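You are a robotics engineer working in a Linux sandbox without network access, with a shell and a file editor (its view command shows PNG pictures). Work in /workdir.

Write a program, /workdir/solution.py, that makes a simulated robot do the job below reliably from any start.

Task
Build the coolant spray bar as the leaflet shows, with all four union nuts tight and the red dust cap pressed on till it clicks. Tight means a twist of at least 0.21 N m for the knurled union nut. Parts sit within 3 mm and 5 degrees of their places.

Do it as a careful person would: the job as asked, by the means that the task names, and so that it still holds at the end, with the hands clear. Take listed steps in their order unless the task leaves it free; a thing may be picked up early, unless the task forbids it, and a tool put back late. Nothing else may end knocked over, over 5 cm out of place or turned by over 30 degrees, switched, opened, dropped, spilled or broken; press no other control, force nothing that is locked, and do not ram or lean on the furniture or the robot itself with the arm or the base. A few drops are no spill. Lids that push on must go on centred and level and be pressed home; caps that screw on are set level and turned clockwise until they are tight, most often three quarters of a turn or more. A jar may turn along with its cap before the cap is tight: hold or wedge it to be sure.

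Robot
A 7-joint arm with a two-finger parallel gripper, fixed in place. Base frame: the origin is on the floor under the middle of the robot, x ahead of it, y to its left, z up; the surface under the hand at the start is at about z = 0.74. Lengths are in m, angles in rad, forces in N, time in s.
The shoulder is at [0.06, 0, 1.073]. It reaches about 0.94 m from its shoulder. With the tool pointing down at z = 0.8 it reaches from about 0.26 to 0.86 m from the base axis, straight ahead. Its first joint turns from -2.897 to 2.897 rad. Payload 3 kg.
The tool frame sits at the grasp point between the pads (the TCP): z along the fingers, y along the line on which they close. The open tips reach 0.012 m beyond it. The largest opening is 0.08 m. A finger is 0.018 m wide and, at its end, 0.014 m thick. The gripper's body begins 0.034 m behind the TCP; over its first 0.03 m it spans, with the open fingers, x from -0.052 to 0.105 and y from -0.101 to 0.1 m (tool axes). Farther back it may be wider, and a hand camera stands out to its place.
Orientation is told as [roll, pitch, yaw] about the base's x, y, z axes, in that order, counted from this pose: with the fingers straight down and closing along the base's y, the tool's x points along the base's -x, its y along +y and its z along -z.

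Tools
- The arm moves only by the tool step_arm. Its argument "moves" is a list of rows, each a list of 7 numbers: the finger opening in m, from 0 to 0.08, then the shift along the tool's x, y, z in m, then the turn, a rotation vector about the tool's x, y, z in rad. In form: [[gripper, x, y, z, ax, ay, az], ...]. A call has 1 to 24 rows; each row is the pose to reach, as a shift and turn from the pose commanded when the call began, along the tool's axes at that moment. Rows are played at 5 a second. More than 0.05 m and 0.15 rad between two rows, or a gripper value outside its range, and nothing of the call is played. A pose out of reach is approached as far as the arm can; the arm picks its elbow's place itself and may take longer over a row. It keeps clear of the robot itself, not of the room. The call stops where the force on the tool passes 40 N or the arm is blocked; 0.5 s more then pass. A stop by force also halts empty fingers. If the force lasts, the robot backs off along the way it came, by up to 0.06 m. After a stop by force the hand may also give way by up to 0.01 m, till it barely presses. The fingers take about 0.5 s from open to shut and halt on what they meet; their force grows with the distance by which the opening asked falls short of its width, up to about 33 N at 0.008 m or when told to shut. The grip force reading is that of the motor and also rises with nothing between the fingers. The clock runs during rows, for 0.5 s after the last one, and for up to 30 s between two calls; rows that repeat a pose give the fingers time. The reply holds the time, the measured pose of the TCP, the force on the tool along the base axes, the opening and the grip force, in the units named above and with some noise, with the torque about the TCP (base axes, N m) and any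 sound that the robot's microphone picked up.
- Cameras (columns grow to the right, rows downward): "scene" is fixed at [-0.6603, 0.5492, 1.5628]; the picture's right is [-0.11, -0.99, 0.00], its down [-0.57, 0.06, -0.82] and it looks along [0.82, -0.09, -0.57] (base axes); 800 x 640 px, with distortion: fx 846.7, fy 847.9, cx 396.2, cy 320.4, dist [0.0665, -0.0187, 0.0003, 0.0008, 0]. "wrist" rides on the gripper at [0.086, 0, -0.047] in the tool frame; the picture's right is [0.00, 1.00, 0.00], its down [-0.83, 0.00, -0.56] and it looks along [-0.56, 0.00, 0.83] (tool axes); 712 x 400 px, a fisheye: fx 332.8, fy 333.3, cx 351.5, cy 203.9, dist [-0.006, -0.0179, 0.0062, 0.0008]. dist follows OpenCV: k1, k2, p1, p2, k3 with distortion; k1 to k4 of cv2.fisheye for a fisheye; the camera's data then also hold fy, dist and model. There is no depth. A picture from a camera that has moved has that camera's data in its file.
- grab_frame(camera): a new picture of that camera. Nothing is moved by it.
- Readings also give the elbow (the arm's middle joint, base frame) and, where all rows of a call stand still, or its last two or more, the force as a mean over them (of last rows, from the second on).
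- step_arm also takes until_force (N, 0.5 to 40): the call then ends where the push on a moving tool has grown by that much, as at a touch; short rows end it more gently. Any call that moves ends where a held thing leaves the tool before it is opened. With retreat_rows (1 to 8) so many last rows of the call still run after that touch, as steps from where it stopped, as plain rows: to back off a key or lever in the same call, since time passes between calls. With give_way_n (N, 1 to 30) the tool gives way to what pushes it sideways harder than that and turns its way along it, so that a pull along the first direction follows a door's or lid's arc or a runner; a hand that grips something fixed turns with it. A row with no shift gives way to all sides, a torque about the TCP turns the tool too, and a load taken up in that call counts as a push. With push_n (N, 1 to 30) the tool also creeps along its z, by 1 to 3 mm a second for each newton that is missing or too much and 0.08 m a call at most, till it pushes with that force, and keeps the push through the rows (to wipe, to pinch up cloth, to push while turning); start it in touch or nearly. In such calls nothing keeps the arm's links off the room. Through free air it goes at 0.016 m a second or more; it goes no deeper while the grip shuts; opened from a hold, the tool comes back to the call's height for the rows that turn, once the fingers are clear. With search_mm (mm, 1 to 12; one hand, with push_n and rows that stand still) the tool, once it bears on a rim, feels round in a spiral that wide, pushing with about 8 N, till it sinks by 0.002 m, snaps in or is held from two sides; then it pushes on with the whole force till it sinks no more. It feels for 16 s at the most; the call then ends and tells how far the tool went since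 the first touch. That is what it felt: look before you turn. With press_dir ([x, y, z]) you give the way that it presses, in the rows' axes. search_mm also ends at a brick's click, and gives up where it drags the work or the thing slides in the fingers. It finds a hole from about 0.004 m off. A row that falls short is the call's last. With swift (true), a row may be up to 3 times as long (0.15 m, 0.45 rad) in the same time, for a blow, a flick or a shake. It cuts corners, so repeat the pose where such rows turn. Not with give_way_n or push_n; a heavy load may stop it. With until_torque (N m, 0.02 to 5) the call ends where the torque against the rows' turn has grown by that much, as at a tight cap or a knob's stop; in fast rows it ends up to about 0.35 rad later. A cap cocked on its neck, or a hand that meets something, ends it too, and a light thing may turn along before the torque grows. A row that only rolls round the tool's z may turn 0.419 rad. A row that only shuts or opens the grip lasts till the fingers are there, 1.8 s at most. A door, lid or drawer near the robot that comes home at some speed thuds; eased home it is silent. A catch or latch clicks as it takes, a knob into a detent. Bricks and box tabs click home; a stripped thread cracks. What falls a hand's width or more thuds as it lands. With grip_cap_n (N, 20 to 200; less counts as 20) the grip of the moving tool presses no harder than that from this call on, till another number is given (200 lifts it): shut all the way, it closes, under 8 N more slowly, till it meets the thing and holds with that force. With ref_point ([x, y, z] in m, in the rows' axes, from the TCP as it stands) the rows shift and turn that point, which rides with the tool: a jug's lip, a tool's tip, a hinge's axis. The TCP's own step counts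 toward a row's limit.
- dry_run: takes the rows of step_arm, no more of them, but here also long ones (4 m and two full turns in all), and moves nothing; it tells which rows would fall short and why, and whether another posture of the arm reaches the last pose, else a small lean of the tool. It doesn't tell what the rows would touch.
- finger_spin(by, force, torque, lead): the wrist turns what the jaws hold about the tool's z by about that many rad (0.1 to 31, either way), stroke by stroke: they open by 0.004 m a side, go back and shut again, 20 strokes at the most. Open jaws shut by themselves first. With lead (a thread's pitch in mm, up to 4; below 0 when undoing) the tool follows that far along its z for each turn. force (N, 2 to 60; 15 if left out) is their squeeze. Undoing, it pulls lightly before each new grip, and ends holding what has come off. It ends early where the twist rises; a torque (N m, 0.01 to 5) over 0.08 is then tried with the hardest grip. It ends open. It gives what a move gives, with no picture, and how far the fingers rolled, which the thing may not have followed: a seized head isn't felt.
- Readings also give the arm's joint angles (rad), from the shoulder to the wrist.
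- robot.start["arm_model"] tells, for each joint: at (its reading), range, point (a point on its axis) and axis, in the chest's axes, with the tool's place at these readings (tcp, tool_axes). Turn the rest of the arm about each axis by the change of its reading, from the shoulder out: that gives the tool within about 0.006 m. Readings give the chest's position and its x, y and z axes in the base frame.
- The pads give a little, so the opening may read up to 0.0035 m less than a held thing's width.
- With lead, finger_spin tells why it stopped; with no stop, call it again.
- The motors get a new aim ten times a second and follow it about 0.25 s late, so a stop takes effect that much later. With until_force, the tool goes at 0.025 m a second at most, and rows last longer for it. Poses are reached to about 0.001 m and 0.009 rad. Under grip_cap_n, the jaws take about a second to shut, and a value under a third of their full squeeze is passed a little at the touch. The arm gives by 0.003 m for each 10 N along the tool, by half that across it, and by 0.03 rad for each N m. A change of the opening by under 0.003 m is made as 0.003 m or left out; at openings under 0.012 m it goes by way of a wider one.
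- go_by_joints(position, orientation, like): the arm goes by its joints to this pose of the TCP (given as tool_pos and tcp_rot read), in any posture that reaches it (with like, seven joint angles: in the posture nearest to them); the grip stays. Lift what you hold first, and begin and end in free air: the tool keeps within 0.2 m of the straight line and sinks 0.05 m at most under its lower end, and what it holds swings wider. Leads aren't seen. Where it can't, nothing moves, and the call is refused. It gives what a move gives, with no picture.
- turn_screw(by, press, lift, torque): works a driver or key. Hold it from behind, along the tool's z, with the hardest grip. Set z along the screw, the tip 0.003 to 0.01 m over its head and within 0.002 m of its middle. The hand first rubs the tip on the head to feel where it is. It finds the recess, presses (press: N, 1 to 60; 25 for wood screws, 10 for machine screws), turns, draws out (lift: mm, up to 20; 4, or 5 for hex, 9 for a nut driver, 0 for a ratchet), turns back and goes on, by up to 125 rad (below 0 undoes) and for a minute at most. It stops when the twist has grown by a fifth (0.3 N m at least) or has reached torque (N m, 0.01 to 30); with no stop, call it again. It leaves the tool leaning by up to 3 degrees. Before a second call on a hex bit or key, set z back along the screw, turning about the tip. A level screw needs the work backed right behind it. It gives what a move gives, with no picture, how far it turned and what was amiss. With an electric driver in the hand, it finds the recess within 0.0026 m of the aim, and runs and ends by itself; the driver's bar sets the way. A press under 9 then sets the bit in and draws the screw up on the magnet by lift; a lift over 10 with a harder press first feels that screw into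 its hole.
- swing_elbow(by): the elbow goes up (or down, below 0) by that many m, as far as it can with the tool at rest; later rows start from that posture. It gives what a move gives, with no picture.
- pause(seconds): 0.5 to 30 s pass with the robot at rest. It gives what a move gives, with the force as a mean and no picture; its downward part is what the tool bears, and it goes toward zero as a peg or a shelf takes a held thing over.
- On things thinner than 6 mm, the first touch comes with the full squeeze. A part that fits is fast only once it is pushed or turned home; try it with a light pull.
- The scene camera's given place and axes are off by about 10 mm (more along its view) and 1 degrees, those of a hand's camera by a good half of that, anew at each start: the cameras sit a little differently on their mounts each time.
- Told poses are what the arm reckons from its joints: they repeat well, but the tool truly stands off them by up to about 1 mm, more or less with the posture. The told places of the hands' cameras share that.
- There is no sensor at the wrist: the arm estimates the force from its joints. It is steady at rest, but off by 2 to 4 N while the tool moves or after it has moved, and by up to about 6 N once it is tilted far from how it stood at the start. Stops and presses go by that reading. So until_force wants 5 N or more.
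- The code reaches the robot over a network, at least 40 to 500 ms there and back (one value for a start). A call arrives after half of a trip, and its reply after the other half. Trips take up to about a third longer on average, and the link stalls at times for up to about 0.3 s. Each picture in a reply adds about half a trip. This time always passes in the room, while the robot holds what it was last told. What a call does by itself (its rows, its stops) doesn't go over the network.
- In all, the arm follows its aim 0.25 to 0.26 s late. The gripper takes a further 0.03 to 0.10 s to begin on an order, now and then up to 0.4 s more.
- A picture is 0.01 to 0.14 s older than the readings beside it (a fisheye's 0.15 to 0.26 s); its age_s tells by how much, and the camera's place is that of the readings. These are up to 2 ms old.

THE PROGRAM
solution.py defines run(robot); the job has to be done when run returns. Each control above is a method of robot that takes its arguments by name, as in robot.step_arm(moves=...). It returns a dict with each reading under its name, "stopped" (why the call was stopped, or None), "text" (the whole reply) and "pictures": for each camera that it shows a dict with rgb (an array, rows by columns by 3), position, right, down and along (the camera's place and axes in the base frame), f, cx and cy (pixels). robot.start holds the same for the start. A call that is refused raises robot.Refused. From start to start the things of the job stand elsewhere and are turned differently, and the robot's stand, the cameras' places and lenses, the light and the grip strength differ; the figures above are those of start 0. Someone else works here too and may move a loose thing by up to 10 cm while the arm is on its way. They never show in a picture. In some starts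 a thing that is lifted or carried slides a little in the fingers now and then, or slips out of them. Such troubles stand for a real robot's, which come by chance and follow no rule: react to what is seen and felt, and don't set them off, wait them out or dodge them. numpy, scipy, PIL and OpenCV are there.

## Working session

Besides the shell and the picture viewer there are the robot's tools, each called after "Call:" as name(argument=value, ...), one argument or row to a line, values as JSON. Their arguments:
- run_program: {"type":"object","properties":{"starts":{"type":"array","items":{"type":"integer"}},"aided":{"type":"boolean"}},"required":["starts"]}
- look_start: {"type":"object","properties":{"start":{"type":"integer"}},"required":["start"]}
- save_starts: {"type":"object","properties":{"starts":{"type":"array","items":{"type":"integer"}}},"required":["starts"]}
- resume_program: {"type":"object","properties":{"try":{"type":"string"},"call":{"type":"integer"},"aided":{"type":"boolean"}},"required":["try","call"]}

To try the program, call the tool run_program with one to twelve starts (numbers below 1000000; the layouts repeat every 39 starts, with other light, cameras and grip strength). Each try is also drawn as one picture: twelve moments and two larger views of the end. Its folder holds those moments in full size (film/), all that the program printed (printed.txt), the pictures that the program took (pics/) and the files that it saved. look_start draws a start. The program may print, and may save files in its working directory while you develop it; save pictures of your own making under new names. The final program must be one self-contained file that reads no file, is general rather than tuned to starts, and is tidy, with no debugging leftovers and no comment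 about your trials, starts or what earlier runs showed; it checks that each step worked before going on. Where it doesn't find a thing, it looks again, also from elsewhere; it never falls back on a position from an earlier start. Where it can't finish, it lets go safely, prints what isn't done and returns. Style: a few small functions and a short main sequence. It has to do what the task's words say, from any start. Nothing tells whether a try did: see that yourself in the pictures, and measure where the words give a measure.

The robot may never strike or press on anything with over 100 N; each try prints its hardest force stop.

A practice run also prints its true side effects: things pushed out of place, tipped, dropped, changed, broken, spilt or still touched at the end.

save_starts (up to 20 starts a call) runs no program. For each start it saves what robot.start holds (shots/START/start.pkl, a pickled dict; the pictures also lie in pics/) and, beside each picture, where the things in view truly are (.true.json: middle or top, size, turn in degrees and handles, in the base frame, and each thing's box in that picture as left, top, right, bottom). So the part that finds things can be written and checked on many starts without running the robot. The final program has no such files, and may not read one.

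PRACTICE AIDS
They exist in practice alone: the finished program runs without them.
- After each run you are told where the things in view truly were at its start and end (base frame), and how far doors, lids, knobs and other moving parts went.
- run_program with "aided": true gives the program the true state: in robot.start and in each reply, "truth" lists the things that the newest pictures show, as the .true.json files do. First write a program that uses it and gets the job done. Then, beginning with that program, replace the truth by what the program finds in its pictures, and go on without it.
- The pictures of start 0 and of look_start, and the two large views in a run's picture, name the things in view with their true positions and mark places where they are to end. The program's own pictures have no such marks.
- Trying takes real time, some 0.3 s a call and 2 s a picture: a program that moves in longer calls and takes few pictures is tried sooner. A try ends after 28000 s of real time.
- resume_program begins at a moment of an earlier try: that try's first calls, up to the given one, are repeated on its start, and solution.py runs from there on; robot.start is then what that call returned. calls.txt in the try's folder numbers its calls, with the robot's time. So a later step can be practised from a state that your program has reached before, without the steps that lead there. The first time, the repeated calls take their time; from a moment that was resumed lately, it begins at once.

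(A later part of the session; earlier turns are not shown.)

```bash
cd /workdir && cat src/a_head.py src/b_shape.py src/c_view.py
```

```text
"""Builds the coolant spray bar with a 7-joint arm and its wrist camera.

Lengths are in metres, except in the part drawings, which are in millimetres.
A pose is a pair (position, rotation matrix) in the robot's base frame.
"""
from collections import Counter
from contextlib import suppress
from copy import copy
from dataclasses import dataclass

import cv2
import numpy as np
from scipy.spatial.transform import Rotation

MM = 1e-3
UP = np.array([0.0, 0.0, 1.0])
BENCH = 0.74
BOARD_SIZE = np.array([0.26, 0.2, 0.018])
BLOCK_SIZE = np.array([0.216, 0.04, 0.038])
PLATE_SIZE = np.array([0.244, 0.072, 0.008])
LEAFLET_SIZE = np.array([0.42, 0.134, 0.265])
PORTS = np.array([[x, 0, 0.052] for x in (-0.088, -0.024, 0.032, 0.088)])
SHOULDER = np.array([0.06, 0.0, 1.073])
CAMERA = (np.array([0.086, 0.0, -0.047]), np.array([[0, -0.8268, -0.5625], [1, 0, 0], [0, -0.5625, 0.8268]]))
FINGERS_DOWN = np.diag([-1.0, 1.0, -1.0])
FINGERTIP = 0.012
WIDE_OPEN = 0.08
# Boxes (lowest and highest corner, mm) in the tool frame; a finger's y counts from its pad.
FINGER = [((-9, 0, -6), (9, 14, 12)), ((-10, 8, -34), (10, 28, -8))]
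HAND = [((-33, -101, -74), (33, 101, -36)), ((33, -40, -95), (103, 40, -45)), ((-92, -45, -150), (45, 45, -106))]


class Trouble(Exception):
    """A step did not work out."""


class BarMoved(Trouble):
    """The bar has to be found anew."""


def turn(vector):
    return Rotation.from_rotvec(vector).as_matrix()


def about(axis, angle):
    return turn(np.multiply.outer(angle, np.eye(3)[axis]))


def angle_between(a, b):
    return Rotation.from_matrix(a @ np.swapaxes(b, -1, -2)).magnitude()


def unit(v):
    return v / (np.linalg.norm(v, axis=-1, keepdims=True) + 1e-12)


def grid(*axes):
    return np.stack(np.meshgrid(*axes, indexing="ij"), -1).reshape(-1, len(axes))


def flat_pose(x, y, yaw):
    return np.array([x, y, BENCH]), about(2, yaw)


def place_of(pose):
    return np.r_[pose[0][:2], np.arctan2(pose[1][1, 0], pose[1][0, 0])]


def to_world(pose, points):
    return pose[0] + points @ pose[1].T


def to_local(pose, points):
    return (points - pose[0]) @ pose[1]



def compose(outer, inner):
    return to_world(outer, inner[0]), outer[1] @ inner[1]


def relative(outer, pose):
    return to_local(outer, pose[0]), outer[1].T @ pose[1]

# ---------------------------------------------------------------- shapes

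# Half sections (radius, height in mm) of the turned parts: round the outside from foot to top, then back inside.
INSERT = [(0, 0), (5.9, 0), (5.9, 13), (9, 13), (9, 22), (6, 22), (5.6, 17.6), (0, 17.6)]
FLANGE = [(0, 0), (4.5, 0), (4.5, 3.8), (9, 3.8), (9, 6.3), (6, 6.3)]
SECTIONS = {
    "port": [(10.9, -14), (10.9, -1), (9.9, 0), (6.7, 0), (6.2, -14)],
    "valve": INSERT,
    "strainer": INSERT,
    "tail": FLANGE + [(6, 38), (5.1, 43), (3.8, 43), (3.8, 10), (0, 10)],
    "jet": FLANGE + [(6, 20.5), (3.4, 24), (0, 24)],
    "nut": [(12, 0), (14, 0), (14, 4), (15, 4), (15, 18.2), (11.1, 23), (6.5, 23), (6.5, 20.2), (12, 20.2)],
    "cap": [(6.3, 0), (8.7, 0), (8.7, 1.5), (8.1, 1.5), (8.1, 18), (0, 18), (0, 16), (6.3, 16)],
}


def polygon_edges(corners, spacing=0.006):
    points, tangents = [], []
    for a, b in zip(corners, np.roll(corners, -1, 0)):
        count = int(np.linalg.norm(b - a) / spacing)
        points.append(np.linspace(a, b, count + 2)[1:-1])
        tangents.append(np.tile(unit(b - a), (count, 1)))
    return np.vstack(points), np.vstack(tangents)


def top_edges(size):
    return polygon_edges(np.array([[-1, -1, 2], [1, -1, 2], [1, 1, 2], [-1, 1, 2]]) * size / 2)


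def board_outline(eye):
    return top_edges(BOARD_SIZE)


def leaflet_outline(eye):
    return polygon_edges(np.array([[-0.5, 0, 0], [0.5, 0, 0], [0.5, 1, 1], [-0.5, 1, 1]]) * LEAFLET_SIZE, 0.012)


def sight_lines(points, eye):
    return points[:, None] + unit(eye - points)[:, None] * np.geomspace(0.7, 60, 36)[:, None] * MM


def revolve(profile, angles):
    return np.stack([profile[:, 0] * np.cos(angles), profile[:, 0] * np.sin(angles), profile[:, 1]], 1)


class Turned:
    """A solid of revolution about its z axis, with the edges that it shows to an eye."""

    def __init__(self, section):
        self.section = np.array(section) * MM
        self.radius, self.height = self.section.max(0)
        sides = unit(np.roll(self.section, -1, 0) - self.section)
        sharp = ((sides * np.roll(sides, 1, 0)).sum(1) < 0.9) & (self.section[:, 0] > 0)
        counts = (self.section[sharp, 0] * 2 * np.pi / (1.5 * MM)).astype(int)
        angles = np.concatenate([np.linspace(0, 2 * np.pi, count, endpoint=False) for count in counts])
        self.rims = (revolve(np.repeat(self.section[sharp], counts, 0), angles),
                     np.c_[-np.sin(angles), np.cos(angles), 0 * angles])
        profile, slopes = polygon_edges(self.section, 1.2 * MM)
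        self.flanks = profile[slopes[:, 1] > 0.1], slopes[slopes[:, 1] > 0.1]
        self.solid = np.zeros((1000, 200), np.uint8)
        cv2.fillPoly(self.solid, [np.int32(self.section * 1e4 + [0, 200.5])], 1)
        self.solid = cv2.erode(self.solid, np.ones((3, 3)))

    def lowest(self, tilt):
        return (self.section @ [-abs(np.sin(tilt)), np.cos(tilt)]).min()

    def contains(self, points):
        radius = np.clip(np.hypot(points[..., 0], points[..., 1]) * 1e4 + 0.5, 0, 199)
        return self.solid[np.clip(points[..., 2] * 1e4 + 200.5, 0, 999).astype(int), radius.astype(int)] > 0

    def __call__(self, eye):
        profile, slopes = self.flanks
        graze = (profile[:, 0] + slopes[:, 0] / slopes[:, 1] * (eye[2] - profile[:, 1])) / np.hypot(*eye[:2])
        profile, slopes, graze = (a[abs(graze) < 1] for a in (profile, slopes, graze))
        sides = [np.arctan2(eye[1], eye[0]) + sign * np.arccos(graze) for sign in (-1, 1)]
        points, tangents = map(np.vstack, zip(self.rims, *[(revolve(profile, a), revolve(slopes, a)) for a in sides]))
        shown = ~self.contains(sight_lines(points, eye)).any(1)
        return points[shown], tangents[shown]


SHAPES = {kind: Turned(section) for kind, section in SECTIONS.items()}


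def bar_outline(eye):
    pieces = [top_edges(BLOCK_SIZE), top_edges(PLATE_SIZE)]
    for port in PORTS:
        points, tangents = SHAPES["port"](eye - port)
        pieces.append((points + port, tangents))
    points, tangents = map(np.vstack, zip(*pieces))
    lines = sight_lines(points, eye)
    hidden = (abs(lines) < BLOCK_SIZE * [0.5, 0.5, 1]).all(2).any(1)
    return points[~hidden], tangents[~hidden]

# ---------------------------------------------------------------- pictures

class View:
    """A wrist picture, balanced on the green bench, with its camera."""

    def __init__(self, picture, tool, opening, mount):
        self.focal = np.array([picture["f"], picture["fy"]])
        self.centre = np.array([picture["cx"], picture["cy"]])
        self.lens = np.r_[picture["dist"][::-1], 1.0]
        self.tool = tool
        self.set_mount(mount)
        self.read_colours(picture["rgb"].astype(np.float32))
        self.mask_fingers(opening)

    def set_mount(self, mount):
        self.pose = compose(compose(self.tool, CAMERA), (mount[:3], turn(mount[3:])))

    def read_colours(self, rgb):
        green = rgb[..., 1] > 1.1 * np.maximum(rgb[..., 0], rgb[..., 2]) + 3
        bench = np.median(rgb[green], 0) if green.sum() > 2000 else np.array([125, 150, 125])
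        self.image = (rgb * np.array([123, 150, 128]) / bench).astype(np.float32)
        red, self.light, blue = np.moveaxis(cv2.GaussianBlur(self.image, (0, 0), 0.9) + 6, 2, 0)
        red, blue = np.log(red / self.light), np.log(blue / self.light)
        grey = (abs(red) < 0.16) & (abs(blue) < 0.2)
        self.colour = {"green": (red < -0.09) & (blue < -0.06),
                       "blue": (blue > 0.2) & (red < -0.1),
                       "brass": (red > 0.02) & (red < 0.45) & (blue < -0.25),
                       "red": (red > 0.45) & (blue > -0.4)}
        self.colour["plain"] = grey & ~self.colour["green"]
        self.colour["dark"] = self.colour["plain"] & (self.light < 135)
        self.colour["pale"] = self.colour["plain"] & (self.light > 135)
        smooth = np.sqrt(cv2.GaussianBlur(self.image, (0, 0), 0.8) + 6)
        gx, gy = (cv2.Sobel(smooth, -1, *d, scale=1 / 8) for d in ((1, 0), (0, 1)))
        xx, yy, xy = (gx * gx).sum(2), (gy * gy).sum(2), (gx * gy).sum(2)
        self.grain = np.dstack([xx - yy, 2 * xy]) / (xx + yy + 0.04)[..., None]
        self.soft_grain = cv2.GaussianBlur(self.grain, (0, 0), 1.2)

    def mask_fingers(self, opening):
        rows, columns = np.indices(self.light.shape)
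        self.clear = np.hypot(columns - self.centre[0], rows - self.centre[1]) < 340
        self.clear[:3], self.clear[-3:] = False, False
        boxes = [(grid(*zip(low, high)) * MM + [0, opening / 2, 0]) * [1, side, 1]
                 for low, high in FINGER for side in (-1, 1)]
        self.clear &= ~self.covered([to_world(self.tool, box) for box in boxes])

    def covered(self, clouds):
        """The pixels that these clouds of points cover."""
        mask = np.zeros(self.light.shape, np.uint8)
        for points in clouds:
            ahead = points[unit(to_local(self.pose, points))[:, 2] > 0.1]
            if len(ahead):
                cv2.fillConvexPoly(mask, cv2.convexHull(np.int32(self.project(ahead).round())), 1)
        return cv2.dilate(mask, np.ones((5, 5))) > 0

    def without(self, clouds):
        view = copy(self)
        view.clear = self.clear & ~self.covered(clouds)
        return view

    def project(self, points):
        p = to_local(self.pose, points)
        radius = np.hypot(p[..., 0], p[..., 1]) + 1e-12
        angle = np.minimum(np.arctan2(radius, p[..., 2]), 1.5)
        scale = angle * np.polyval(self.lens, angle ** 2) / radius
        return p[..., :2] * scale[..., None] * self.focal + self.centre

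    def on_plane(self, pixels, height):
        p = (pixels - self.centre) / self.focal
        angle = radius = np.linalg.norm(p, axis=-1, keepdims=True) + 1e-12
        for _ in range(6):
            angle = radius / np.polyval(self.lens, angle ** 2)
        ray = np.concatenate([p * np.sin(angle) / radius, np.cos(angle)], -1) @ self.pose[1].T
        return self.pose[0] + ray * (height - self.pose[0][2]) / np.minimum(ray[..., 2:], -1e-3)

    def normals(self, points, tangents):
        pixels = self.project(points)
        along = unit(self.project(points + 1e-4 * tangents) - pixels)
        return pixels, along[..., ::-1] * [-1, 1]


def sample(image, pixels, how=cv2.INTER_LINEAR):
    """The image's values at the pixels, zero outside."""
    table = np.float32(pixels).reshape(len(pixels), -1, 2)
    values = cv2.remap(np.asarray(image, np.float32), table, None, how)
    return values.reshape(pixels.shape[:-1] + image.shape[2:])


def agreement(grain, pixels, normals):
    """1 where the picture has an edge across the normal, 0 where it is plain."""
    x, y = normals[..., 0], normals[..., 1]
    grain = sample(grain, pixels)
    return grain[..., 0] * (x * x - y * y) + grain[..., 1] * 2 * x * y


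def nearest_edges(view, pixels, normals, reach):
    """Offsets along the normals to the nearest clear edges, and their weights."""
    steps = np.arange(-reach - 1, reach + 1.1, 0.5)
    lines = pixels[:, None] + normals[:, None] * steps[:, None]
    aside = normals[:, None, ::-1] * [1, -1]
    profile = sum(sample(view.image, lines + k * aside, cv2.INTER_CUBIC) for k in (-1, 0, 1)) / 3
    slope = np.linalg.norm(profile[:, 2:] - profile[:, :-2], axis=2)
    before, here, after, steps = slope[:, :-2], slope[:, 1:-1], slope[:, 2:], steps[2:-2]
    strength = np.maximum(agreement(view.grain, lines[:, 2:-2], normals[:, None]), 0)
    merit = ((here > before) & (here >= after)) * strength * here ** 0.3
    merit = merit * np.exp(-(steps / reach) ** 2 * 1.5)
    best = np.arange(len(pixels)), merit.argmax(1)
    bend = np.minimum(before[best] - 2 * here[best] + after[best], -1e-6)
    offsets = steps[best[1]] + np.clip(0.25 * (before[best] - after[best]) / bend, -0.5, 0.5)
    return offsets, strength[best] * (merit[best] > 0)


def find_outline(view, outline, pose, reach):
    """The outline's points in sight, with the pixel, normal and weight of each one's edge."""
    points, tangents = outline(to_local(pose, view.pose[0]))
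    pixels, normals = view.normals(to_world(pose, points), tangents @ pose[1].T)
    seen = sample(view.clear, pixels) > 0.9 if len(points) else np.zeros(0, bool)
    if not seen.any():
        return points[seen], pixels[seen], normals[seen], np.zeros(0), np.zeros(0)
    points, pixels, normals = points[seen], pixels[seen], normals[seen]
    offsets, weights = nearest_edges(view, pixels, normals, reach)
    return points, pixels + normals * offsets[:, None], normals, weights, offsets


def edge_hits(views, outline, pose):
    """For each outline point in sight, how well an edge in the picture lies on it (0 to 1)."""
    found = [find_outline(view, outline, pose, 2) for view in views]
    return np.concatenate([weights * np.exp(-(offsets / 1.2) ** 2) for *_, weights, offsets in found])


def align(views, outline, pose_of, start, spread, reaches=(5, 3, 2, 2)):
    """The parameters for pose_of, near start, that lay the outline on the pictures' edges."""
    x, nudges = np.array(start, float), 1e-5 * np.eye(len(start))
    for reach in reaches:
        pose = pose_of(x)
        found = [find_outline(view, outline, pose, reach) for view in views]
        weights = np.concatenate([f[3] for f in found])

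        def misses(y):
            pose = pose_of(y)
            return np.concatenate([((view.project(to_world(pose, points)) - edges) * normals).sum(1)
                                   for view, (points, edges, normals, *_) in zip(views, found)])

        miss = misses(x)
        slopes = np.stack([(misses(x + nudge) - miss) / 1e-5 for nudge in nudges], 1)
        prior, step = np.diag(1 / np.square(spread)), np.zeros(len(x))
        for _ in range(6):
            trust = slopes.T * weights / (1 + ((miss + slopes @ step) / (0.3 * reach)) ** 2)
            step = -np.linalg.solve(trust @ slopes + prior, trust @ miss + prior @ (x - start))
        x = x + step
    pose_of(x)
    return x
```

```bash
cd /workdir && cat src/d_big.py src/e_part.py
```

```text
# ---------------------------------------------------------------- the bar, the boards and the leaflet

CELL = 0.004
MAP_CORNER = np.array([-0.3, -1.0])
MAP_SHAPE = (350, 500)
MAP_PLACES = (MAP_CORNER + CELL * grid(*map(np.arange, MAP_SHAPE))).reshape(*MAP_SHAPE, 2)


def map_at(chart, places):
    return sample(chart, ((places - MAP_CORNER) / CELL)[..., ::-1])


def top_view(views, masks, height):
    """A map of the share of views whose mask is set there, and one of how closely the views see each place."""
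    places = np.dstack([MAP_PLACES, np.broadcast_to(BENCH + height, MAP_SHAPE)])
    shown, seen = 0, 0
    for view, mask in zip(views, masks):
        pixels = view.project(places)
        weight = sample(view.clear, pixels) / np.square(places - view.pose[0]).sum(2)
        shown, seen = shown + weight * sample(mask, pixels), seen + weight
    return np.float32(shown / (seen + 1e-6)), seen


def colour_map(views, colour, height):
    return top_view(views, [view.colour[colour] for view in views], height)[0]


def find_rectangles(inside, outside, size, count):
    """The best places (x, y, yaw) for rectangles that are filled with one map and ringed by the other."""
    half = int((np.hypot(*size[:2]) / 2 + 0.02) / CELL)
    offsets = CELL * grid(*[np.arange(-half, half + 1)] * 2)
    yaws, scores = np.radians(np.arange(0, 180, 3)), []
    for yaw in yaws:
        beyond = (abs(offsets @ about(2, yaw)[:2, :2]) - size[:2] / 2).max(1).reshape(2 * half + 1, -1)
        masks = beyond < 0, (beyond > 0) & (beyond < 0.02)
        scores.append(sum(cv2.filter2D(image, -1, np.float32(mask / mask.sum()))
                          for image, mask in zip((inside, outside), masks)))
    best, turns, found = np.max(scores, 0), np.argmax(scores, 0), []
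    for _ in range(count):
        cell = np.unravel_index(best.argmax(), MAP_SHAPE)
        found.append([*(MAP_CORNER + CELL * np.array(cell)), yaws[turns[cell]]])
        cv2.circle(best, (int(cell[1]), int(cell[0])), int(max(0.05, 0.8 * size[1]) / CELL), 0, -1)
    return found


def fit_flat(views, outline, guess, reaches=(12, 8, 5, 3, 2, 2)):
    """Fits a thing that rests on the bench; gives its (x, y, yaw) and how well it fits (0 to 1)."""
    place = align(views, outline, lambda x: flat_pose(*x), guess, [0.01, 0.01, 0.1], reaches)
    hits = edge_hits(views, outline, flat_pose(*place))
    return place, hits.sum() / (len(hits) + 20)


def calibrate(views, guesses, mount):
    """Fits the bar together with the camera's mount on the hand; gives the bar's pose, the mount and the fit."""
    def pose_of(x):
        for view in views:
            view.set_mount(x[4:])
        return np.array([x[0], x[1], BENCH + x[3]]), about(2, x[2])

    spread = [0.02, 0.02, 0.1, MM] + [0.004, 0.004, 0.01] + [0.01] * 3
    fits = [align(views, bar_outline, pose_of, np.r_[guess, 0, mount], spread, (20, 14, 10, 7, 5, 3, 2, 2))
            for guess in guesses]
    merits = [edge_hits(views, bar_outline, pose_of(x)).mean() for x in fits]
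    best = fits[np.nanargmax(merits + [-1]) % len(fits)]
    return pose_of(best), best[4:], np.nanmax(merits + [0])


def bar_guesses(views):
    other = top_view(views, [~view.colour["green"] for view in views], 0.02)[0]
    return find_rectangles(other, colour_map(views, "green", 0.02), PLATE_SIZE, 3)


def both_ways(place):
    return [place, np.add(place, [0, 0, np.pi])]


def find_boards(views):
    dark, green = (colour_map(views, colour, BOARD_SIZE[2]) for colour in ("dark", "green"))
    fits = [fit_flat(views, board_outline, guess) for guess in find_rectangles(dark, green, BOARD_SIZE, 4)]
    return sorted(fits, key=lambda fit: -fit[1])[:2]


def find_leaflet(views):
    pale, green = (colour_map(views, colour, 0.0) for colour in ("pale", "green"))
    strip = np.array([LEAFLET_SIZE[0], 0.03])
    fits = []
    for x, y, yaw in find_rectangles(pale, green, strip, 5):
        yaw += np.pi * (about(2, yaw)[:2, 1] @ [x, y] < 0)
        foot = to_world(flat_pose(x, y, yaw), np.array([0, -strip[1] / 2, 0]))
        fits.append(fit_flat(views, leaflet_outline, [*foot[:2], yaw], (20, 12, 8, 5, 3, 2)))
    return max(fits, key=lambda fit: fit[1])



def find_bench_top(views):
    """A map of how far each place lies inside the green bench's edge."""
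    green = cv2.morphologyEx(np.uint8(colour_map(views, "green", 0.0) > 0.6), cv2.MORPH_OPEN, np.ones((5, 5)))
    _, labels, sizes, _ = cv2.connectedComponentsWithStats(green)
    large = (sizes[:, -1] > 0.1 * green.sum())[labels] & (green > 0)
    top = cv2.fillConvexPoly(np.zeros_like(green), cv2.convexHull(cv2.findNonZero(np.uint8(large))), 1)
    return CELL * cv2.distanceTransform(top, cv2.DIST_L2, 5)

# ---------------------------------------------------------------- the small parts

KINDS = {"blue": ["strainer"], "brass": ["jet", "nut"], "red": ["cap"], "plain": ["valve", "tail", "nut"]}
LYING = {"valve": 76, "strainer": 76, "tail": 96, "jet": 102, "nut": 90, "cap": 90}
GOOD_FIT = 0.28
STEM = {"valve": 0.013, "strainer": 0.013, "tail": 0.004, "jet": 0.004, "nut": 0, "cap": 0}


@dataclass(eq=False)
class Part:
    kind: str
    pose: tuple
    sunk: float = 0.0
    fit: float = 0.0
    evidence: float = 0.0

    @property
    def shape(self):
        return SHAPES[self.kind]

    @property
    def size(self):
        return [2 * self.shape.radius, self.shape.height]

    @property
    def axis(self):
        return self.pose[1][:, 2]

    @property
    def middle(self):
        return self.pose[0] + self.axis * self.shape.height / 2

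    @property
    def floor(self):
        """The height of the surface round the part."""
        return self.pose[0][2] + self.shape.lowest(np.arccos(np.clip(self.axis[2], -1, 1))) + self.sunk

    @property
    def cloud(self):
        return to_world(self.pose, self.shape.rims[0])

    def holds(self, spot):
        """Whether the spot, seen from above, lies on the part."""
        points = np.c_[np.tile(spot, (9, 1)), self.middle[2] + np.linspace(-0.02, 0.02, 9)]
        return distance_to(points, self.pose, self.size).min() < -MM

    def outline(self, eye):
        points, tangents = self.shape(eye)
        shown = points[:, 2] > self.sunk - 1e-4
        return points[shown], tangents[shown]


def rest_pose(kind, floor, x, y, azimuth, tilt):
    """The pose of a part that touches the floor, its middle over (x, y) and its top tilted towards the azimuth."""
    shape, rotation = SHAPES[kind], about(2, azimuth) @ about(1, tilt)
    return np.array([x, y, floor - shape.lowest(tilt)]) - rotation[:, 2] * [1, 1, 0] * shape.height / 2, rotation


def postures(kind, floor, leaning):
    """The ways (floor, depth in a hole, azimuth, tilt) in which a part may rest on the floor."""
    tilts = np.radians([25, 45, 65, 115, 135, 155] if leaning else [LYING[kind]])
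    ways = [(floor, 0, *angles) for angles in grid(np.radians(np.arange(0, 360, 15)), tilts)]
    if not leaning:
        ways += [(floor, 0, 0, 0), (floor, 0, 0, np.pi)]
        ways += [(floor - STEM[kind], STEM[kind], 0, 0)] * bool(floor > BENCH and STEM[kind])
    return ways


def best_shift(views, part, shifts):
    """How well the best of the shifts lays the part's outline on the pictures, and that shift."""
    merit = 0
    for view in views:
        points, tangents = part.outline(to_local(part.pose, view.pose[0]))
        pixels, normals = view.normals(to_world(part.pose, points[::2]), tangents[::2] @ part.pose[1].T)
        moves = view.project(part.middle + shifts) - view.project(part.middle)
        seen = sample(view.clear, pixels)
        merit = merit + (agreement(view.soft_grain, pixels + moves[:, None], normals) - 0.15) @ seen
    return merit.max(), shifts[merit.argmax()]


def colour_shares(views, clouds):
    """For each view, the shares of the parts' colours among the pixels that the clouds cover."""
    shares = []
    for view in views:
        inside = view.covered(clouds) & view.clear
        shares.append([(view.colour[colour] & inside).sum() / (inside.sum() + 1) for colour in KINDS])
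    return np.array(shares)


def weigh(views, part):
    """Notes how well the part fits (0 to 1) and how much it explains, letting each picture be a little off."""
    def pose_of(shift):
        return part.pose[0] + shift, part.pose[1]

    hits = [edge_hits([view], part.outline, pose_of(
        align([view], part.outline, pose_of, np.zeros(3), [0.15 * MM] * 3, (3, 2)))) for view in views]
    shares = colour_shares(views, [part.cloud]).mean(0)
    right_colour = part.kind in list(KINDS.values())[np.argmax([*shares[:-1], 0.13])]
    expected = [0.7 * len(part.outline(to_local(part.pose, view.pose[0]))[0]) for view in views]
    part.fit = right_colour * np.prod([h.sum() / max(len(h), n) for h, n in zip(hits, expected)]) ** (1 / len(views))
    part.evidence = right_colour * (np.concatenate(hits) - 0.25).sum()
    return part


def identify(views, kinds, spot, floors, leaning=False):
    """The part, of one of the kinds, that best explains the pictures of the spot."""
    shifts, rough, fitted = grid(*[np.arange(-8, 9) * MM] * 2, [0]), [], []
    for kind in kinds:
        for floor, sunk, azimuth, tilt in (way for floor in floors for way in postures(kind, floor, leaning)):
            part = Part(kind, rest_pose(kind, floor, *spot, azimuth, tilt), sunk)
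            merit, shift = best_shift(views, part, shifts)
            rough.append((merit, part, [floor, *(spot + shift[:2]), azimuth, tilt]))
    for _, part, start in sorted(rough, key=lambda entry: -entry[0])[:6]:
        spread = [0.2 * MM, 0.003, 0.003, 0.2, 0.2 if leaning else 1e-4]
        place = align(views, part.outline, lambda x: rest_pose(part.kind, *x), start, spread, (4, 3, 2))
        part.pose = rest_pose(part.kind, start[0], *place[1:4], place[4] if leaning else start[4])
        fitted.append(weigh(views, part))
    return max(fitted, key=lambda part: part.evidence)
```

```bash
cd /workdir && cat src/f_arm.py src/g_plan.py
```

```text
# ---------------------------------------------------------------- the arm

def bearing_of(points):
    return np.arctan2(points[..., 1], points[..., 0] - SHOULDER[0])


def reach_of(points):
    return np.hypot(points[..., 1], points[..., 0] - SHOULDER[0])


def polar(bearing, reach, height):
    return np.stack(np.broadcast_arrays(SHOULDER[0] + reach * np.cos(bearing), reach * np.sin(bearing), height), -1)


def attitude(angles):
    """The tool's rotation matrix for its roll, pitch and yaw."""
    return Rotation.from_euler("xyz", angles).as_matrix() @ FINGERS_DOWN


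def stance_of(position, rotation):
    """Position, roll, pitch and yaw, the yaw counted so that the wrist can turn through it."""
    stance = np.concatenate([position, Rotation.from_matrix(rotation @ FINGERS_DOWN).as_euler("xyz")], -1)
    lowest = bearing_of(position) - 0.75 * np.pi
    stance[..., 5] = lowest + (stance[..., 5] - lowest) % (2 * np.pi)
    return stance


def raised(stance, height):
    return stance + [0, 0, height, 0, 0, 0]


class Kinematics:
    def __init__(self, start):
        model, chest = start["arm_model"], np.array(start["chest position"])
        self.zero, self.limits = np.array(model["at"]), np.array(model["range"]).T
        self.points, self.axes = np.array(model["point"]) + chest, unit(np.array(model["axis"]))
        self.tool = np.array(model["tcp"]) + chest, np.array(model["tool_axes"]).T

    def forward(self, joints):
        rotation, shift, points, axes = np.tile(np.eye(3), (len(joints), 1, 1)), 0, [], []
        for point, axis, angles in zip(self.points, self.axes, (joints - self.zero).T):
            points.append(rotation @ point + shift)
            axes.append(rotation @ axis)
            rotation = rotation @ turn(axis * angles[:, None])
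            shift = points[-1] - rotation @ point
        return rotation @ self.tool[0] + shift, rotation @ self.tool[1], np.stack(points, 1), np.stack(axes, 1)

    def solve(self, stances):
        """Elbow-up joint angles for the stances, and the room they leave to the limits (below 0: out of reach)."""
        rest = np.tile([0, 0.6, 0, 1.7, 0, 0.8, 0], (len(stances), 1))
        rest[:, 0] = bearing_of(stances)
        rest[:, 6] = np.clip(rest[:, 0] - stances[:, 5], *self.limits[:, 6])
        joints, wanted = rest.copy(), attitude(stances[:, 3:])
        for pull in [0.3] * 22 + [0] * 10:
            position, rotation, points, axes = self.forward(joints)
            twist = Rotation.from_matrix(wanted @ rotation.swapaxes(1, 2)).as_rotvec()
            error = np.c_[stances[:, :3] - position, 0.3 * twist][..., None]
            slopes = np.concatenate([np.cross(axes, position[:, None] - points), 0.3 * axes], 2)
            drift = ((rest - joints) * pull * [1, 0.1, 1, 0.1, 0.15, 0.15, 0.05])[..., None]
            gain = slopes.swapaxes(1, 2) @ slopes + 3e-4 * np.eye(6)
            step = (drift + slopes @ np.linalg.solve(gain, error - slopes.swapaxes(1, 2) @ drift))[..., 0]
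            joints = np.clip(joints + step / np.maximum(1, abs(step).max(1, keepdims=True) / 0.4), *self.limits)
        room = np.minimum(joints - self.limits[0], self.limits[1] - joints).min(1)
        return joints, np.where(np.linalg.norm(error, axis=(1, 2)) < MM, room, -1)


class Arm:
    """The robot's controls, with its latest readings."""

    def __init__(self, robot):
        self.robot, self.kinematics = robot, Kinematics(robot.start)
        self.opening, self.mount, self.held = WIDE_OPEN, np.zeros(6), None
        self.read(robot.start)

    def read(self, reply):
        self.reply, self.width, self.joints = reply, reply["grip_width"], np.array(reply["joint angles"])
        self.pose = np.array(reply["tool_pos"]), attitude(reply["tcp_rot"])
        self.stance = stance_of(*self.pose)
        self.stance[5] += 2 * np.pi * round((self.joints[0] - self.joints[6] - self.stance[5]) / (2 * np.pi))
        return reply["stopped"]

    def play(self, shifts, twists=0.0, **guards):
        """Plays shifts and turns given along the base axes; tells why the arm stopped, if it did."""
        shifts, twists = np.broadcast_arrays(np.array(shifts, float), twists)
        rows = np.c_[np.full(len(shifts), self.opening), shifts @ self.pose[1], twists @ self.pose[1]]
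        return self.read(self.robot.step_arm(moves=rows.tolist(), **guards))

    def follow(self, stances, **guards):
        """Goes through the stances, one a row, and rests at the last."""
        stances = np.vstack([stances, stances[-1]])
        for rows in np.array_split(stances, -(-len(stances) // 24)):
            twists = Rotation.from_matrix(attitude(rows[:, 3:]) @ self.pose[1].T).as_rotvec()
            if self.play(rows[:, :3] - self.pose[0], twists, **guards):
                raise Trouble(f"the arm was stopped: {self.reply['stopped']}")

    def settle(self, stance, tolerance):
        """Goes to a stance close by, again and again till the hand lands on it."""
        for _ in range(6):
            if np.linalg.norm((stance - self.stance) * [1, 1, 0, 0.03, 0.03, 0]) > tolerance:
                self.follow(rows_through([self.stance, stance])[1:] if np.ptp(stance - self.stance) > 0.03 else stance[None])

    def lift_elbow(self):
        if abs(self.joints[2]) > 0.45:
            self.read(self.robot.swing_elbow(by=0.3))

    def shift(self, vector, step=0.02, **guards):
        count = int(np.clip(np.ceil(np.linalg.norm(vector) / step), 1, 24))
        return self.play(np.linspace(0, vector, count + 1)[1:], **guards)

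    def lower(self, height, force, step=0.002):
        """Lowers the TCP to the height, or till it meets the force; tells how much is left to go."""
        while self.stance[2] - height > 0.0003:
            depth = min(self.stance[2] - height, 24 * step)
            if self.shift(-depth * UP, step, until_force=force) or depth < 24 * step:
                break
        return self.stance[2] - height

    def grip(self, opening, **options):
        self.opening = opening
        self.play(np.zeros((2, 3)), **options)

    def look(self):
        self.read(self.robot.pause(seconds=0.5))
        return View(self.robot.grab_frame(camera="wrist")["pictures"]["wrist"], self.pose, self.width, self.mount)

# ---------------------------------------------------------------- keeping clear

def box_skin(low, high, spacing):
    counts = np.ceil(np.subtract(high, low) / spacing).astype(int) + 1
    points = grid(*map(np.linspace, low, high, counts))
    return points[((points == low) | (points == high)).any(1)] * MM


LOOSE_TOP = BENCH + 0.068
FINGER_SKIN = np.vstack([box_skin(*FINGER[0], 5), box_skin(*FINGER[1], 10)])
HAND_SKIN = np.vstack([box_skin(*box, spacing) for box, spacing in zip(HAND, (11, 12, 25))])


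def distance_to(points, pose, size):
    """Signed distances to a box (three sizes) or a cylinder (two sizes) that stands at the pose."""
    x, y, z = np.moveaxis(to_local([np.float32(a) for a in pose], points), -1, 0)
    sides = [np.hypot(x, y)] if len(size) == 2 else [x, y]
    beyond = [abs(a) - float(extent) / 2 for a, extent in zip([*sides, z - float(size[-1]) / 2], size)]
    return np.sqrt(sum(np.maximum(a, 0) ** 2 for a in beyond)) + np.minimum(np.max(beyond, 0), 0)


def box_pieces(pose, size, count=4):
    """A box as clouds of corner points, cut small because the lens bends long edges."""
    corners = grid([0, 1], [0, 1], [0, count])
    return [to_world(pose, ((corners + cell) / count - [0.5, 0.5, 0]) * size)
            for cell in grid(range(count), range(count), [0])]


class Bench:
    """What is known to stand on the bench."""

    def __init__(self):
        self.top, self.clutter = None, np.ones(MAP_SHAPE, np.float32)
        self.bar, self.leaflet, self.boards = None, None, []
        self.loose, self.stacks = [], [[] for _ in PORTS]

    def on_board(self, places, margin=0.0):
        inside = [abs((places - board[0][:2]) @ board[1][:2, :2]) < BOARD_SIZE[:2] / 2 - margin for board in self.boards]
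        return np.all(inside, -1).any(0)

    def floors(self, spot):
        """The heights on which a part near the spot may rest."""
        return [BENCH] * bool(~self.on_board(spot, 0.005)) + [BENCH + BOARD_SIZE[2]] * bool(self.on_board(spot, -0.005))

    def screens(self):
        """The bar and the leaflet, as clouds of points."""
        along, up = np.meshgrid(np.linspace(-0.51, 0.51, 9), np.linspace(-0.01, 1.01, 6))
        sheet = to_world(self.leaflet, np.dstack([along, up, up]) * LEAFLET_SIZE)
        shade = to_world(self.leaflet, np.dstack([along, 1.2 * up, 0 * up]) * LEAFLET_SIZE)
        clouds = [side[i:i + 2, k:k + 2].reshape(-1, 3) for side in (sheet, shade) for i, k in np.ndindex(5, 8)]
        clouds += box_pieces(self.bar, PLATE_SIZE) + box_pieces(self.bar, BLOCK_SIZE)
        for port, stack in zip(PORTS, self.stacks):
            clouds += [part.cloud for part in stack + [Part("port", compose(self.bar, (port, np.eye(3))))]]
        return clouds

    def solids(self, skip=()):
        lean = about(0, -np.arctan2(*LEAFLET_SIZE[1:]))
        slab = compose(self.leaflet, (lean @ [0, 0.05, -0.05], lean))
        solids = [(slab, [LEAFLET_SIZE[0] + 0.01, 0.11, np.hypot(*LEAFLET_SIZE[1:]) + 0.06])]
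        solids += [(board, BOARD_SIZE) for board in self.boards]
        if "bar" not in skip:
            solids += [(self.bar, PLATE_SIZE), (self.bar, BLOCK_SIZE)]
            solids += [(compose(self.bar, (port * [1, 1, 0], np.eye(3))), [0.022, port[2]]) for port in PORTS]
        parts = self.loose + [part for stack in self.stacks for part in stack]
        return solids + [(part.pose, part.size) for part in parts if part not in skip]

    def gaps(self, points, skip=(), within=0.03):
        """The distance from each point to the nearest thing, up to a limit."""
        points = np.float32(points)
        heights = points[..., 2] - BENCH
        gaps = np.minimum(np.minimum(heights, within), np.maximum(map_at(self.clutter, points[..., :2]), heights - 0.04))
        for pose, size in self.solids(skip):
            middle = np.float32(to_world(pose, UP * size[-1] / 2))
            near = np.square(points - middle).sum(-1) < (np.linalg.norm(size) / 2 + within) ** 2
            gaps[near] = np.minimum(gaps[near], distance_to(points[near], pose, size))
        return gaps


def hand_points(stances, opening, load):
    fingers = [(FINGER_SKIN + [0, opening / 2, 0]) * [1, side, 1] for side in (-1, 1)]
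    return stances[:, None, :3] + np.vstack([HAND_SKIN, *fingers, *load]) @ attitude(stances[:, 3:]).swapaxes(1, 2)


def room_for(arm, bench, stances, opening, skip=(), load=()):
    """For each stance, how far the hand and its load stay from things, and the joints from their limits."""
    joints, joint_room = arm.kinematics.solve(stances)
    gap, fine = np.full(len(stances), -1.0), joint_room > 0.15
    if fine.any():
        hand = bench.gaps(hand_points(stances[fine], opening, load), skip)
        hand[:, :len(HAND_SKIN)] -= 0.002
        links = arm.kinematics.forward(joints[fine])[2]
        forearm = bench.gaps(np.linspace(links[:, 3], links[:, 5], 6, axis=1), within=0.12) - 0.085
        gap[fine] = np.minimum(hand.min(1), forearm.min(1))
    return gap, joint_room


def headroom(stances, opening, load=()):
    """How far the hand and its load are above all that may lie loose."""
    return hand_points(stances, opening, load)[..., 2].min(1) - LOOSE_TOP


def rows_through(corners):
    rows = [corners[0]]
    for a, b in zip(corners, corners[1:]):
        count = max(np.linalg.norm((b - a)[:3]) / 0.035, np.linalg.norm((b - a)[3:]) / 0.12)
        rows += list(np.linspace(a, b, int(np.ceil(count)) + 1)[1:]) + [b] * bool(count > 0.5)
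    return np.array(rows)


def travel(arm, bench, goal):
    """Goes up, across on the lowest clear route, and down to the goal stance."""
    turning, opening = np.linspace(arm.stance, goal, 12), max(arm.opening, arm.width)
    load = [arm.held.cloud[::3]] if arm.held else []
    lowest = max((turning[:, 2] - headroom(turning, opening, load)).max(), min(arm.stance[2], goal[2]))
    detours = grid([0, 0.015, 0.03, 0.05, 0.08, 0.12, 0.2], [0, 0.05, 0.1, 0.18])
    for rise, inward in sorted(detours, key=lambda detour: 2 * detour[0] + detour[1]):
        corners = np.array([arm.stance, arm.stance, goal, goal])
        corners[:, 2] = np.maximum(corners[:, 2], lowest + rise)
        corners[1:3, :3] = polar(bearing_of(corners), np.maximum(reach_of(corners) - inward, 0.35), corners[:, 2])[1:3]
        if room_for(arm, bench, rows_through(corners), opening, load=load)[0].min() > 0.01:
            arm.follow(rows_through([arm.stance, *corners, goal]))
            return
    raise Trouble("there is no clear way")


def vantage(arm, bench, point, distance, seen_from, pitches):
    """A stance that aims the camera at the point, from a side that the earlier views do not cover."""
    angles = grid([0], pitches, np.linspace(-np.pi, np.pi, 18, endpoint=False))
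    rotations = attitude(angles)
    sights = rotations @ CAMERA[1][:, 2]
    near = [part for part in bench.loose if part.holds(point[:2])]
    open_sight = bench.gaps(point - sights[:, None] * np.linspace(0.008, 0.06, 9)[:, None], near).min(1)
    for distance in distance * np.array([1, 1.15, 1.3, 1.7, 2.2]):
        stances = stance_of(point - distance * sights - rotations @ CAMERA[0], rotations)
        gap, joint_room = room_for(arm, bench, stances, arm.opening)
        likeness = np.max([sights @ unit(point - view.pose[0]) for view in seen_from] or [0 * gap], 0)
        effort = abs(stances[:, 3:] - arm.stance[3:]).sum(1) + 3 * abs(angles[:, 1])
        cost = 4 * np.maximum(likeness, 0.5) + 0.1 * effort - 250 * np.minimum(open_sight, 0.01)
        fine = (gap > 0.013) & (joint_room > 0.3) & (headroom(stances, arm.opening) > 0)
        if fine.any():
            return stances[fine][cost[fine].argmin()]
    raise Trouble("there is no place to look from")


def look_at(arm, bench, point, distance, seen_from=(), pitches=(-0.3, 0, 0.3)):
    travel(arm, bench, vantage(arm, bench, point, distance, seen_from, pitches))
    arm.lift_elbow()
    return arm.look()
```

```bash
cd /workdir && cat src/h_survey.py src/i_grasp.py
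```

```text
# ---------------------------------------------------------------- looking round

PATCH = 0.045


def pan(arm, bearings, reach=0.46, height=1.1):
    """Pictures from high above the near side of the bench."""
    views = []
    for bearing in sorted(bearings, reverse=bool(bearing_of(arm.stance) > np.mean(bearings))):
        lifted = raised(arm.stance, max(min(height, 0.92) - arm.stance[2], 0))
        inward = np.r_[polar(bearing_of(lifted), min(reach_of(lifted), 0.7), height), lifted[3:]]
        arm.follow(rows_through([arm.stance, lifted, inward, np.r_[polar(bearing, reach, height), 0, 0, bearing]]))
        arm.lift_elbow()
        views.append(arm.look())
    return views


def find_bar(arm, bench):
    """Pans wider and wider till the bar is in sight."""
    views, ahead = [], bearing_of(arm.stance)
    for sweep in ([-25, 0, 25], [-50, 50], [-75, 75]):
        views += pan(arm, ahead + np.radians(sweep))
        bench.bar, mount, fit = calibrate(views, sum(map(both_ways, bar_guesses(views)), []), arm.mount)
        if fit > 0.33:
            arm.mount = mount
            return
    raise Trouble("the bar is not in sight")


def study_bar(arm, bench, far_views):
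    """Looks at the bar from all sides, which also tells how the camera sits on the hand."""
    views = []
    for distance, pitch in [(0.32, 0.15), (0.26, -0.15), (0.2, 0), (0.16, -0.45), (0.16, 0.45), (0.16, 0), (0.16, -0.45), (0.16, 0.45)]:
        views.append(look_at(arm, bench, bench.bar[0] + UP * 0.04, distance, views[-3:], [pitch]))
        bench.bar, arm.mount, fit = calibrate(views + far_views[1:-1], [place_of(bench.bar)], arm.mount)
    bench.bar, arm.mount, fit = calibrate(views + far_views, both_ways(place_of(bench.bar)), arm.mount)
    if fit < 0.42:
        raise Trouble("the bar is not where it seemed to be")


def find_furniture(bench, views):
    (leaflet, leaflet_fit), boards = find_leaflet(views), find_boards(views)
    if min(leaflet_fit, boards[-1][1]) < 0.3:
        raise Trouble("the leaflet or a board is not in sight")
    bench.leaflet, bench.boards = flat_pose(*leaflet), [flat_pose(*place) for place, _ in boards]
    bench.top = find_bench_top(views)


def standing_out(view, bench):
    """The view narrowed to the free bench top, and its pixels that show neither bench nor board."""
    ground = view.on_plane(np.dstack(np.indices(view.light.shape)[::-1]), BENCH)[..., :2]
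    view = view.without(bench.screens())
    view.clear &= map_at(bench.top, ground) > 0.006
    boards = view.covered([piece for board in bench.boards for piece in box_pieces(board, BOARD_SIZE)])
    usual = np.where(boards, view.light, np.median(view.light[boards]) if boards.any() else 0)
    bright = view.light > 1.2 * cv2.medianBlur(np.uint8(np.clip(usual, 20, 255)), 91) + 6
    coloured = view.colour["blue"] | view.colour["brass"] | view.colour["red"]
    return view, coloured | ~view.colour["green"] & (~boards | bright)


def find_blobs(views, masks, bench):
    """A map of what stands out a little above the bench and the boards."""
    share = top_view(views, masks, bench.on_board(MAP_PLACES) * BOARD_SIZE[2] + 0.008)[0]
    rims = cv2.findContours(np.uint8((share > 0.55) & (bench.top > 0)), cv2.RETR_EXTERNAL, cv2.CHAIN_APPROX_NONE)[0]
    return cv2.drawContours(np.zeros(MAP_SHAPE, np.uint8), rims, -1, 1, -1)


def find_spots(views, masks, bench):
    """Places within reach where something small seems to lie, the plainest first."""
    bulk = cv2.GaussianBlur(np.float32(find_blobs(views, masks, bench) * (bench.clutter > 0.006)), (0, 0), 1.3)
    peaks = (bulk > 0.25) & (bulk == cv2.dilate(bulk, np.ones((5, 5)))) & (reach_of(MAP_PLACES) < 0.93)
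    return list(MAP_PLACES[peaks][np.argsort(-bulk[peaks])])


def find_clutter(views, masks, bench):
    """A map of the distance to anything too large to be a part."""
    disc = cv2.getStructuringElement(cv2.MORPH_ELLIPSE, (11, 11))
    large = cv2.morphologyEx(find_blobs(views, masks, bench), cv2.MORPH_OPEN, disc)
    return CELL * np.minimum(cv2.distanceTransform(1 - large, cv2.DIST_L2, 5), 100)


def name_spot(views, bench, spot):
    """The part that lies at the spot, if there is one."""
    floors = bench.floors(spot)
    patch = [np.r_[spot, 0] + grid([-0.012, 0.012], [-0.012, 0.012], [min(floors), max(floors) + 0.015])]
    shares = colour_shares(views, patch).max(0)
    groups = [KINDS[colour] for colour, share in zip(KINDS, shares) if share > 0.03]
    parts = [identify(views, kinds, spot, floors) for kinds in groups]
    if max([part.fit for part in parts] or [1]) < 0.45:
        leaning = [identify(views, kinds, spot, floors, True) for kinds in groups]
        parts += [part for part in leaning if part.fit > max(0.4, *(1.25 * other.fit for other in parts))]
    return max((part for part in parts if part.fit > GOOD_FIT), key=lambda part: part.evidence, default=None)


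def recognise(views, bench, centre):
    """The parts that close views show round the centre."""
    views, masks = zip(*(standing_out(view, bench) for view in views))
    found, tried = [], []
    while len(tried) < 12:
        rest = [view.without([part.cloud for part in found]) for view in views]
        spots = [spot for spot in find_spots(rest, masks, bench) + [centre]
                 if np.linalg.norm(spot - centre) < PATCH + 0.015 and not near_any(spot, tried, 0.007)]
        if not spots:
            break
        tried.append(spots[0])
        if not any(part.holds(spots[0]) for part in found):
            part = name_spot(rest, bench, spots[0])
            found += [part] if part and not any(other.holds(part.middle[:2]) for other in found) else []
    return found


def near_any(spot, others, distance):
    return any(np.linalg.norm(spot - other) < distance for other in others)


def inspect(arm, bench, centre):
    """Looks closely at a patch of the bench from two sides and notes the parts in it anew."""
    views = []
    for _ in range(2):
        views.append(look_at(arm, bench, np.r_[centre, max(bench.floors(centre)) + 0.01], 0.15, views))
    found = [part for part in recognise(views, bench, centre) if np.linalg.norm(part.middle[:2] - centre) < PATCH + 0.01]
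    bench.loose = found + [part for part in bench.loose if np.linalg.norm(part.middle[:2] - centre) > PATCH
                           and not any(other.holds(part.middle[:2]) for other in found)]


def search_bench(arm, bench, aside=0.0):
    """Looks over the whole bench and then closely at all that is not accounted for."""
    bearings = bearing_of(bench.bar[0]) + np.radians([-40, -20, 0, 20, 40]) + aside
    views = pan(arm, bearings, 0.42, 1.05) + pan(arm, bearings, 0.66, 1.05)
    views, masks = zip(*(standing_out(view, bench) for view in views))
    bench.clutter = find_clutter(views, masks, bench)
    spots, seen = find_spots(views, masks, bench), []
    bench.loose = [part for part in bench.loose if near_any(part.middle[:2], spots, 0.02)]
    spots = find_spots([view.without([part.cloud for part in bench.loose]) for view in views], masks, bench)
    for spot in sorted(spots, key=lambda spot: abs(bearing_of(spot) - bearing_of(arm.stance))):
        if not near_any(spot, seen, PATCH - 0.01) and not any(part.holds(spot) for part in bench.loose):
            inspect(arm, bench, spot)
            seen.append(spot)


def take_stock(arm, bench, kinds):
    """Searches till there is a loose part for each of the kinds, three times at most."""
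    for aside in (0, 0.15, -0.15):
        if Counter(kinds) - Counter(part.kind for part in bench.loose):
            search_bench(arm, bench, aside)


def survey(arm, bench):
    find_bar(arm, bench)
    views = pan(arm, bearing_of(bench.bar[0]) + np.radians([-40, -20, 0, 20, 40]))
    find_furniture(bench, views)
    study_bar(arm, bench, views)
    find_furniture(bench, views)

# ---------------------------------------------------------------- choosing grasps

# The stretch of each part that the pads may hold, and the opening that this reads.
WAIST = {"valve": (0.013, 0.022), "strainer": (0.013, 0.022), "tail": (0.014, 0.034), "jet": (0.0065, 0.0205),
         "nut": (0.004, 0.018), "cap": (0.002, 0.018)}
WIDTH = {"valve": 0.017, "strainer": 0.017, "tail": 0.011, "jet": 0.011, "nut": 0.029, "cap": 0.016}
# Heights of a part's foot above the top of its port: where it meets what it goes into, and where it comes to rest.
ENTRY = {"valve": 0.0, "strainer": 0.0, "tail": 0.009, "jet": 0.009, "nut": 0.03, "cap": 0.048}
SEAT = {"valve": -0.013, "strainer": -0.013, "tail": 0.005, "jet": 0.005, "nut": -0.0025, "cap": 0.035}
# How far above a part's foot the fingertips have to stay as it goes in.
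FREE_END = {"valve": 0.014, "strainer": 0.014, "tail": 0.012, "jet": 0.0072, "nut": 0.009, "cap": 0.004}
PAD = grid([-9, 9], [0], [-6, 12]) * MM
SPARE = 0.001
PLAY = 0.008


@dataclass
class Move:
    """A part's way to a goal. The hold is the place of its foot in the tool frame, and the tool's pitch against it."""
    part: Part
    goal: Part
    hold: np.ndarray
    pick: np.ndarray
    place: np.ndarray


def held_pose(hold):
    return hold[:3], FINGERS_DOWN @ about(1, -hold[3])


def hold_of(pose):
    return np.r_[pose[0], np.arctan2(pose[1][0, 2], -pose[1][2, 2])]


def stances_for(foot, yaws, tilt, hold):
    """The stances, one for each heading, in which the held part has its foot there and that tilt."""
    rotations = attitude(grid([0], [tilt + hold[3]], yaws))
    return stance_of(foot - rotations @ hold[:3], rotations)


def seated(bench, kind, port):
    """The part as it is to sit at the port."""
    return Part(kind, (to_world(bench.bar, PORTS[port] + SEAT[kind] * UP), np.eye(3)), FREE_END[kind] - SPARE)


def headings(part):
    """The headings of the hand that close the fingers level and across the part, by the tilt that it has for them."""
    tilt, azimuth = np.arccos(np.clip(part.axis[2], -1, 1)), np.arctan2(part.axis[1], part.axis[0])
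    if np.sin(tilt) < 0.1:
        return {tilt: np.radians(np.arange(0, 360, 15))}
    return {tilt: [azimuth], -tilt: [azimuth + np.pi]}


def pad_place(kind, lean, ends):
    """The hold that grips the longest stretch and keeps the pads off the floors, and that length."""
    rotation, places = about(1, lean) @ FINGERS_DOWN, grid(np.arange(-14, 14.1, 0.5), [0], np.arange(-12, 45, 0.5)) * MM
    low, high = WAIST[kind]
    x, _, z = ((np.outer([*np.linspace(low, high, 15), 0.005], UP) - places[:, None]) @ rotation).T
    depth = np.minimum(0.009 - abs(x), 0.009 - abs(z - 0.003))
    length = np.clip(depth[:-1] / 0.0025, 0, 1).mean(0) * (high - low)
    merit = length - 0.15 * np.hypot(x[7], z[7] - 0.003) - (kind in ("jet", "tail")) * (depth[-1] > -0.0024)
    for part, tilt in ends:
        lowest = ((places[:, None] + PAD @ rotation.T) @ about(1, tilt)[2]).min(1)
        merit[part.pose[0][2] + lowest < part.floor + SPARE - 1e-5] = -1
    best = merit.argmax()
    return np.r_[-places[best] @ rotation, lean], length[best] * (merit[best] > -0.5)


def strain(arm, bench, stances, kind, skip):
    """How awkward each stance is for the hand round a part of that kind; infinite where it cannot be taken."""
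    gap, joint_room = room_for(arm, bench, stances, WIDTH[kind] + PLAY, skip)
    cost = np.where(gap > 0.0003, 15 * np.maximum(0.4 - joint_room, 0) + 0.05 * abs(stances[:, 5] - arm.stance[5]), np.inf)
    if np.isfinite(cost).any():
        fine = np.isfinite(cost)
        gap = room_for(arm, bench, raised(stances[fine], 0.005), WIDTH[kind] + PLAY, skip)[0]
        cost[fine] += np.clip(0.005 - gap, 0, 0.01) / MM
    return cost


def plan_move(arm, bench, part, goal, limit, skip=()):
    """The easiest way, with a cost under the limit, to take the part to the goal in one grasp."""
    starts, ends, options, best = headings(part), headings(goal), [], None
    for first, last, pitch in grid(list(starts), list(ends), np.radians(np.arange(-40, 57, 4))):
        final = (pitch - first + last + np.pi) % (2 * np.pi) - np.pi
        if -1.0 < final < 1.35:
            options.append((pitch ** 2 + (2 if final < 0 else 1.2) * final ** 2, first, last, pitch - first))
    for cost, first, last, lean in sorted(options):
        if cost >= limit:
            break
        hold, length = pad_place(part.kind, lean, [(part, first), (goal, last)])
        cost, stances = cost + (0.5 * max(0.007 - length, 0) / MM if length > 0.002 else np.inf), []
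        for end, yaws, tilt in ((part, starts[first], first), (goal, ends[last], last)):
            if cost < limit:
                choice = stances_for(end.pose[0], yaws, tilt, hold)
                costs = strain(arm, bench, choice, part.kind, [part, *skip])
                cost, stances = cost + costs.min(), stances + [choice[costs.argmin()]]
        if cost < limit:
            best, limit = Move(part, goal, hold, *stances), cost
    return best


def free_spots(bench, near, count=5):
    """Places (floor, x, y) well within reach that have room for a part and the hand round it."""
    spots = MAP_PLACES[::4, ::4][bench.top[::4, ::4] > 0.05]
    spots = spots[(abs(reach_of(spots) - 0.56) < 0.12) & (bench.on_board(spots, 0.035) | ~bench.on_board(spots, -0.03))]
    floors = BENCH + bench.on_board(spots) * BOARD_SIZE[2]
    ring = 0.045 * about(2, np.radians(np.arange(0, 360, 20)))[..., 0]
    around = np.c_[spots, floors + 0.012][:, None] + np.vstack([ring, ring / 2])
    cost = np.linalg.norm(spots - near, axis=1) + 40 * (0.012 - bench.gaps(around, within=0.012)).max(1)
    for _ in range(count):
        best = cost.argmin()
        yield floors[best], *spots[best]
        cost += np.linalg.norm(spots - spots[best], axis=1) < 0.05


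def plan_detour(arm, bench, part, port, limit):
    """A move that lays the part down in a place from which it can reach the port."""
    if not plan_move(arm, bench, part, part, limit):
        return None
    tilts = np.radians([0] if part.axis[2] > 0.5 else [LYING[part.kind], 100])
    for floor, x, y in free_spots(bench, part.middle[:2]):
        for tilt, aside in grid(tilts, np.radians([75, -75, 40, -40, 105, -105, 0] if tilts[0] else [0])):
            azimuth = bearing_of(np.array([x, y])) + aside
            left, settled = (Part(part.kind, rest_pose(part.kind, floor, x, y, azimuth, t)) for t in (tilt, tilts[0]))
            move = plan_move(arm, bench, part, left, limit)
            if move and plan_move(arm, bench, settled, seated(bench, part.kind, port), 7, [part, *bench.stacks[port]]):
                return move


def moves_towards(arm, bench, kind, port):
    """Moves that bring a part of the kind nearer to the port, or None where there is none; the simplest first."""
    goal, skip = seated(bench, kind, port), bench.stacks[port] * (kind != "nut")
    parts = sorted((part for part in bench.loose if part.kind == kind), key=lambda part: (part.fit < 0.4, -part.axis[2]))
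    for limit in (7.5, 14):
        yield from (plan_move(arm, bench, part, goal, limit, skip) for part in parts)
        yield from (plan_detour(arm, bench, part, port, limit) for part in parts)
        for part in parts:
            near = [other for other in bench.loose if 0 < np.linalg.norm(other.middle - part.middle) < 0.07]
            if not plan_move(arm, bench, part, part, limit) and plan_move(arm, bench, part, part, limit, near):
                near.sort(key=lambda other: np.linalg.norm(other.middle - part.middle))
                yield from (plan_detour(arm, bench, other, port, limit) for other in near)
```

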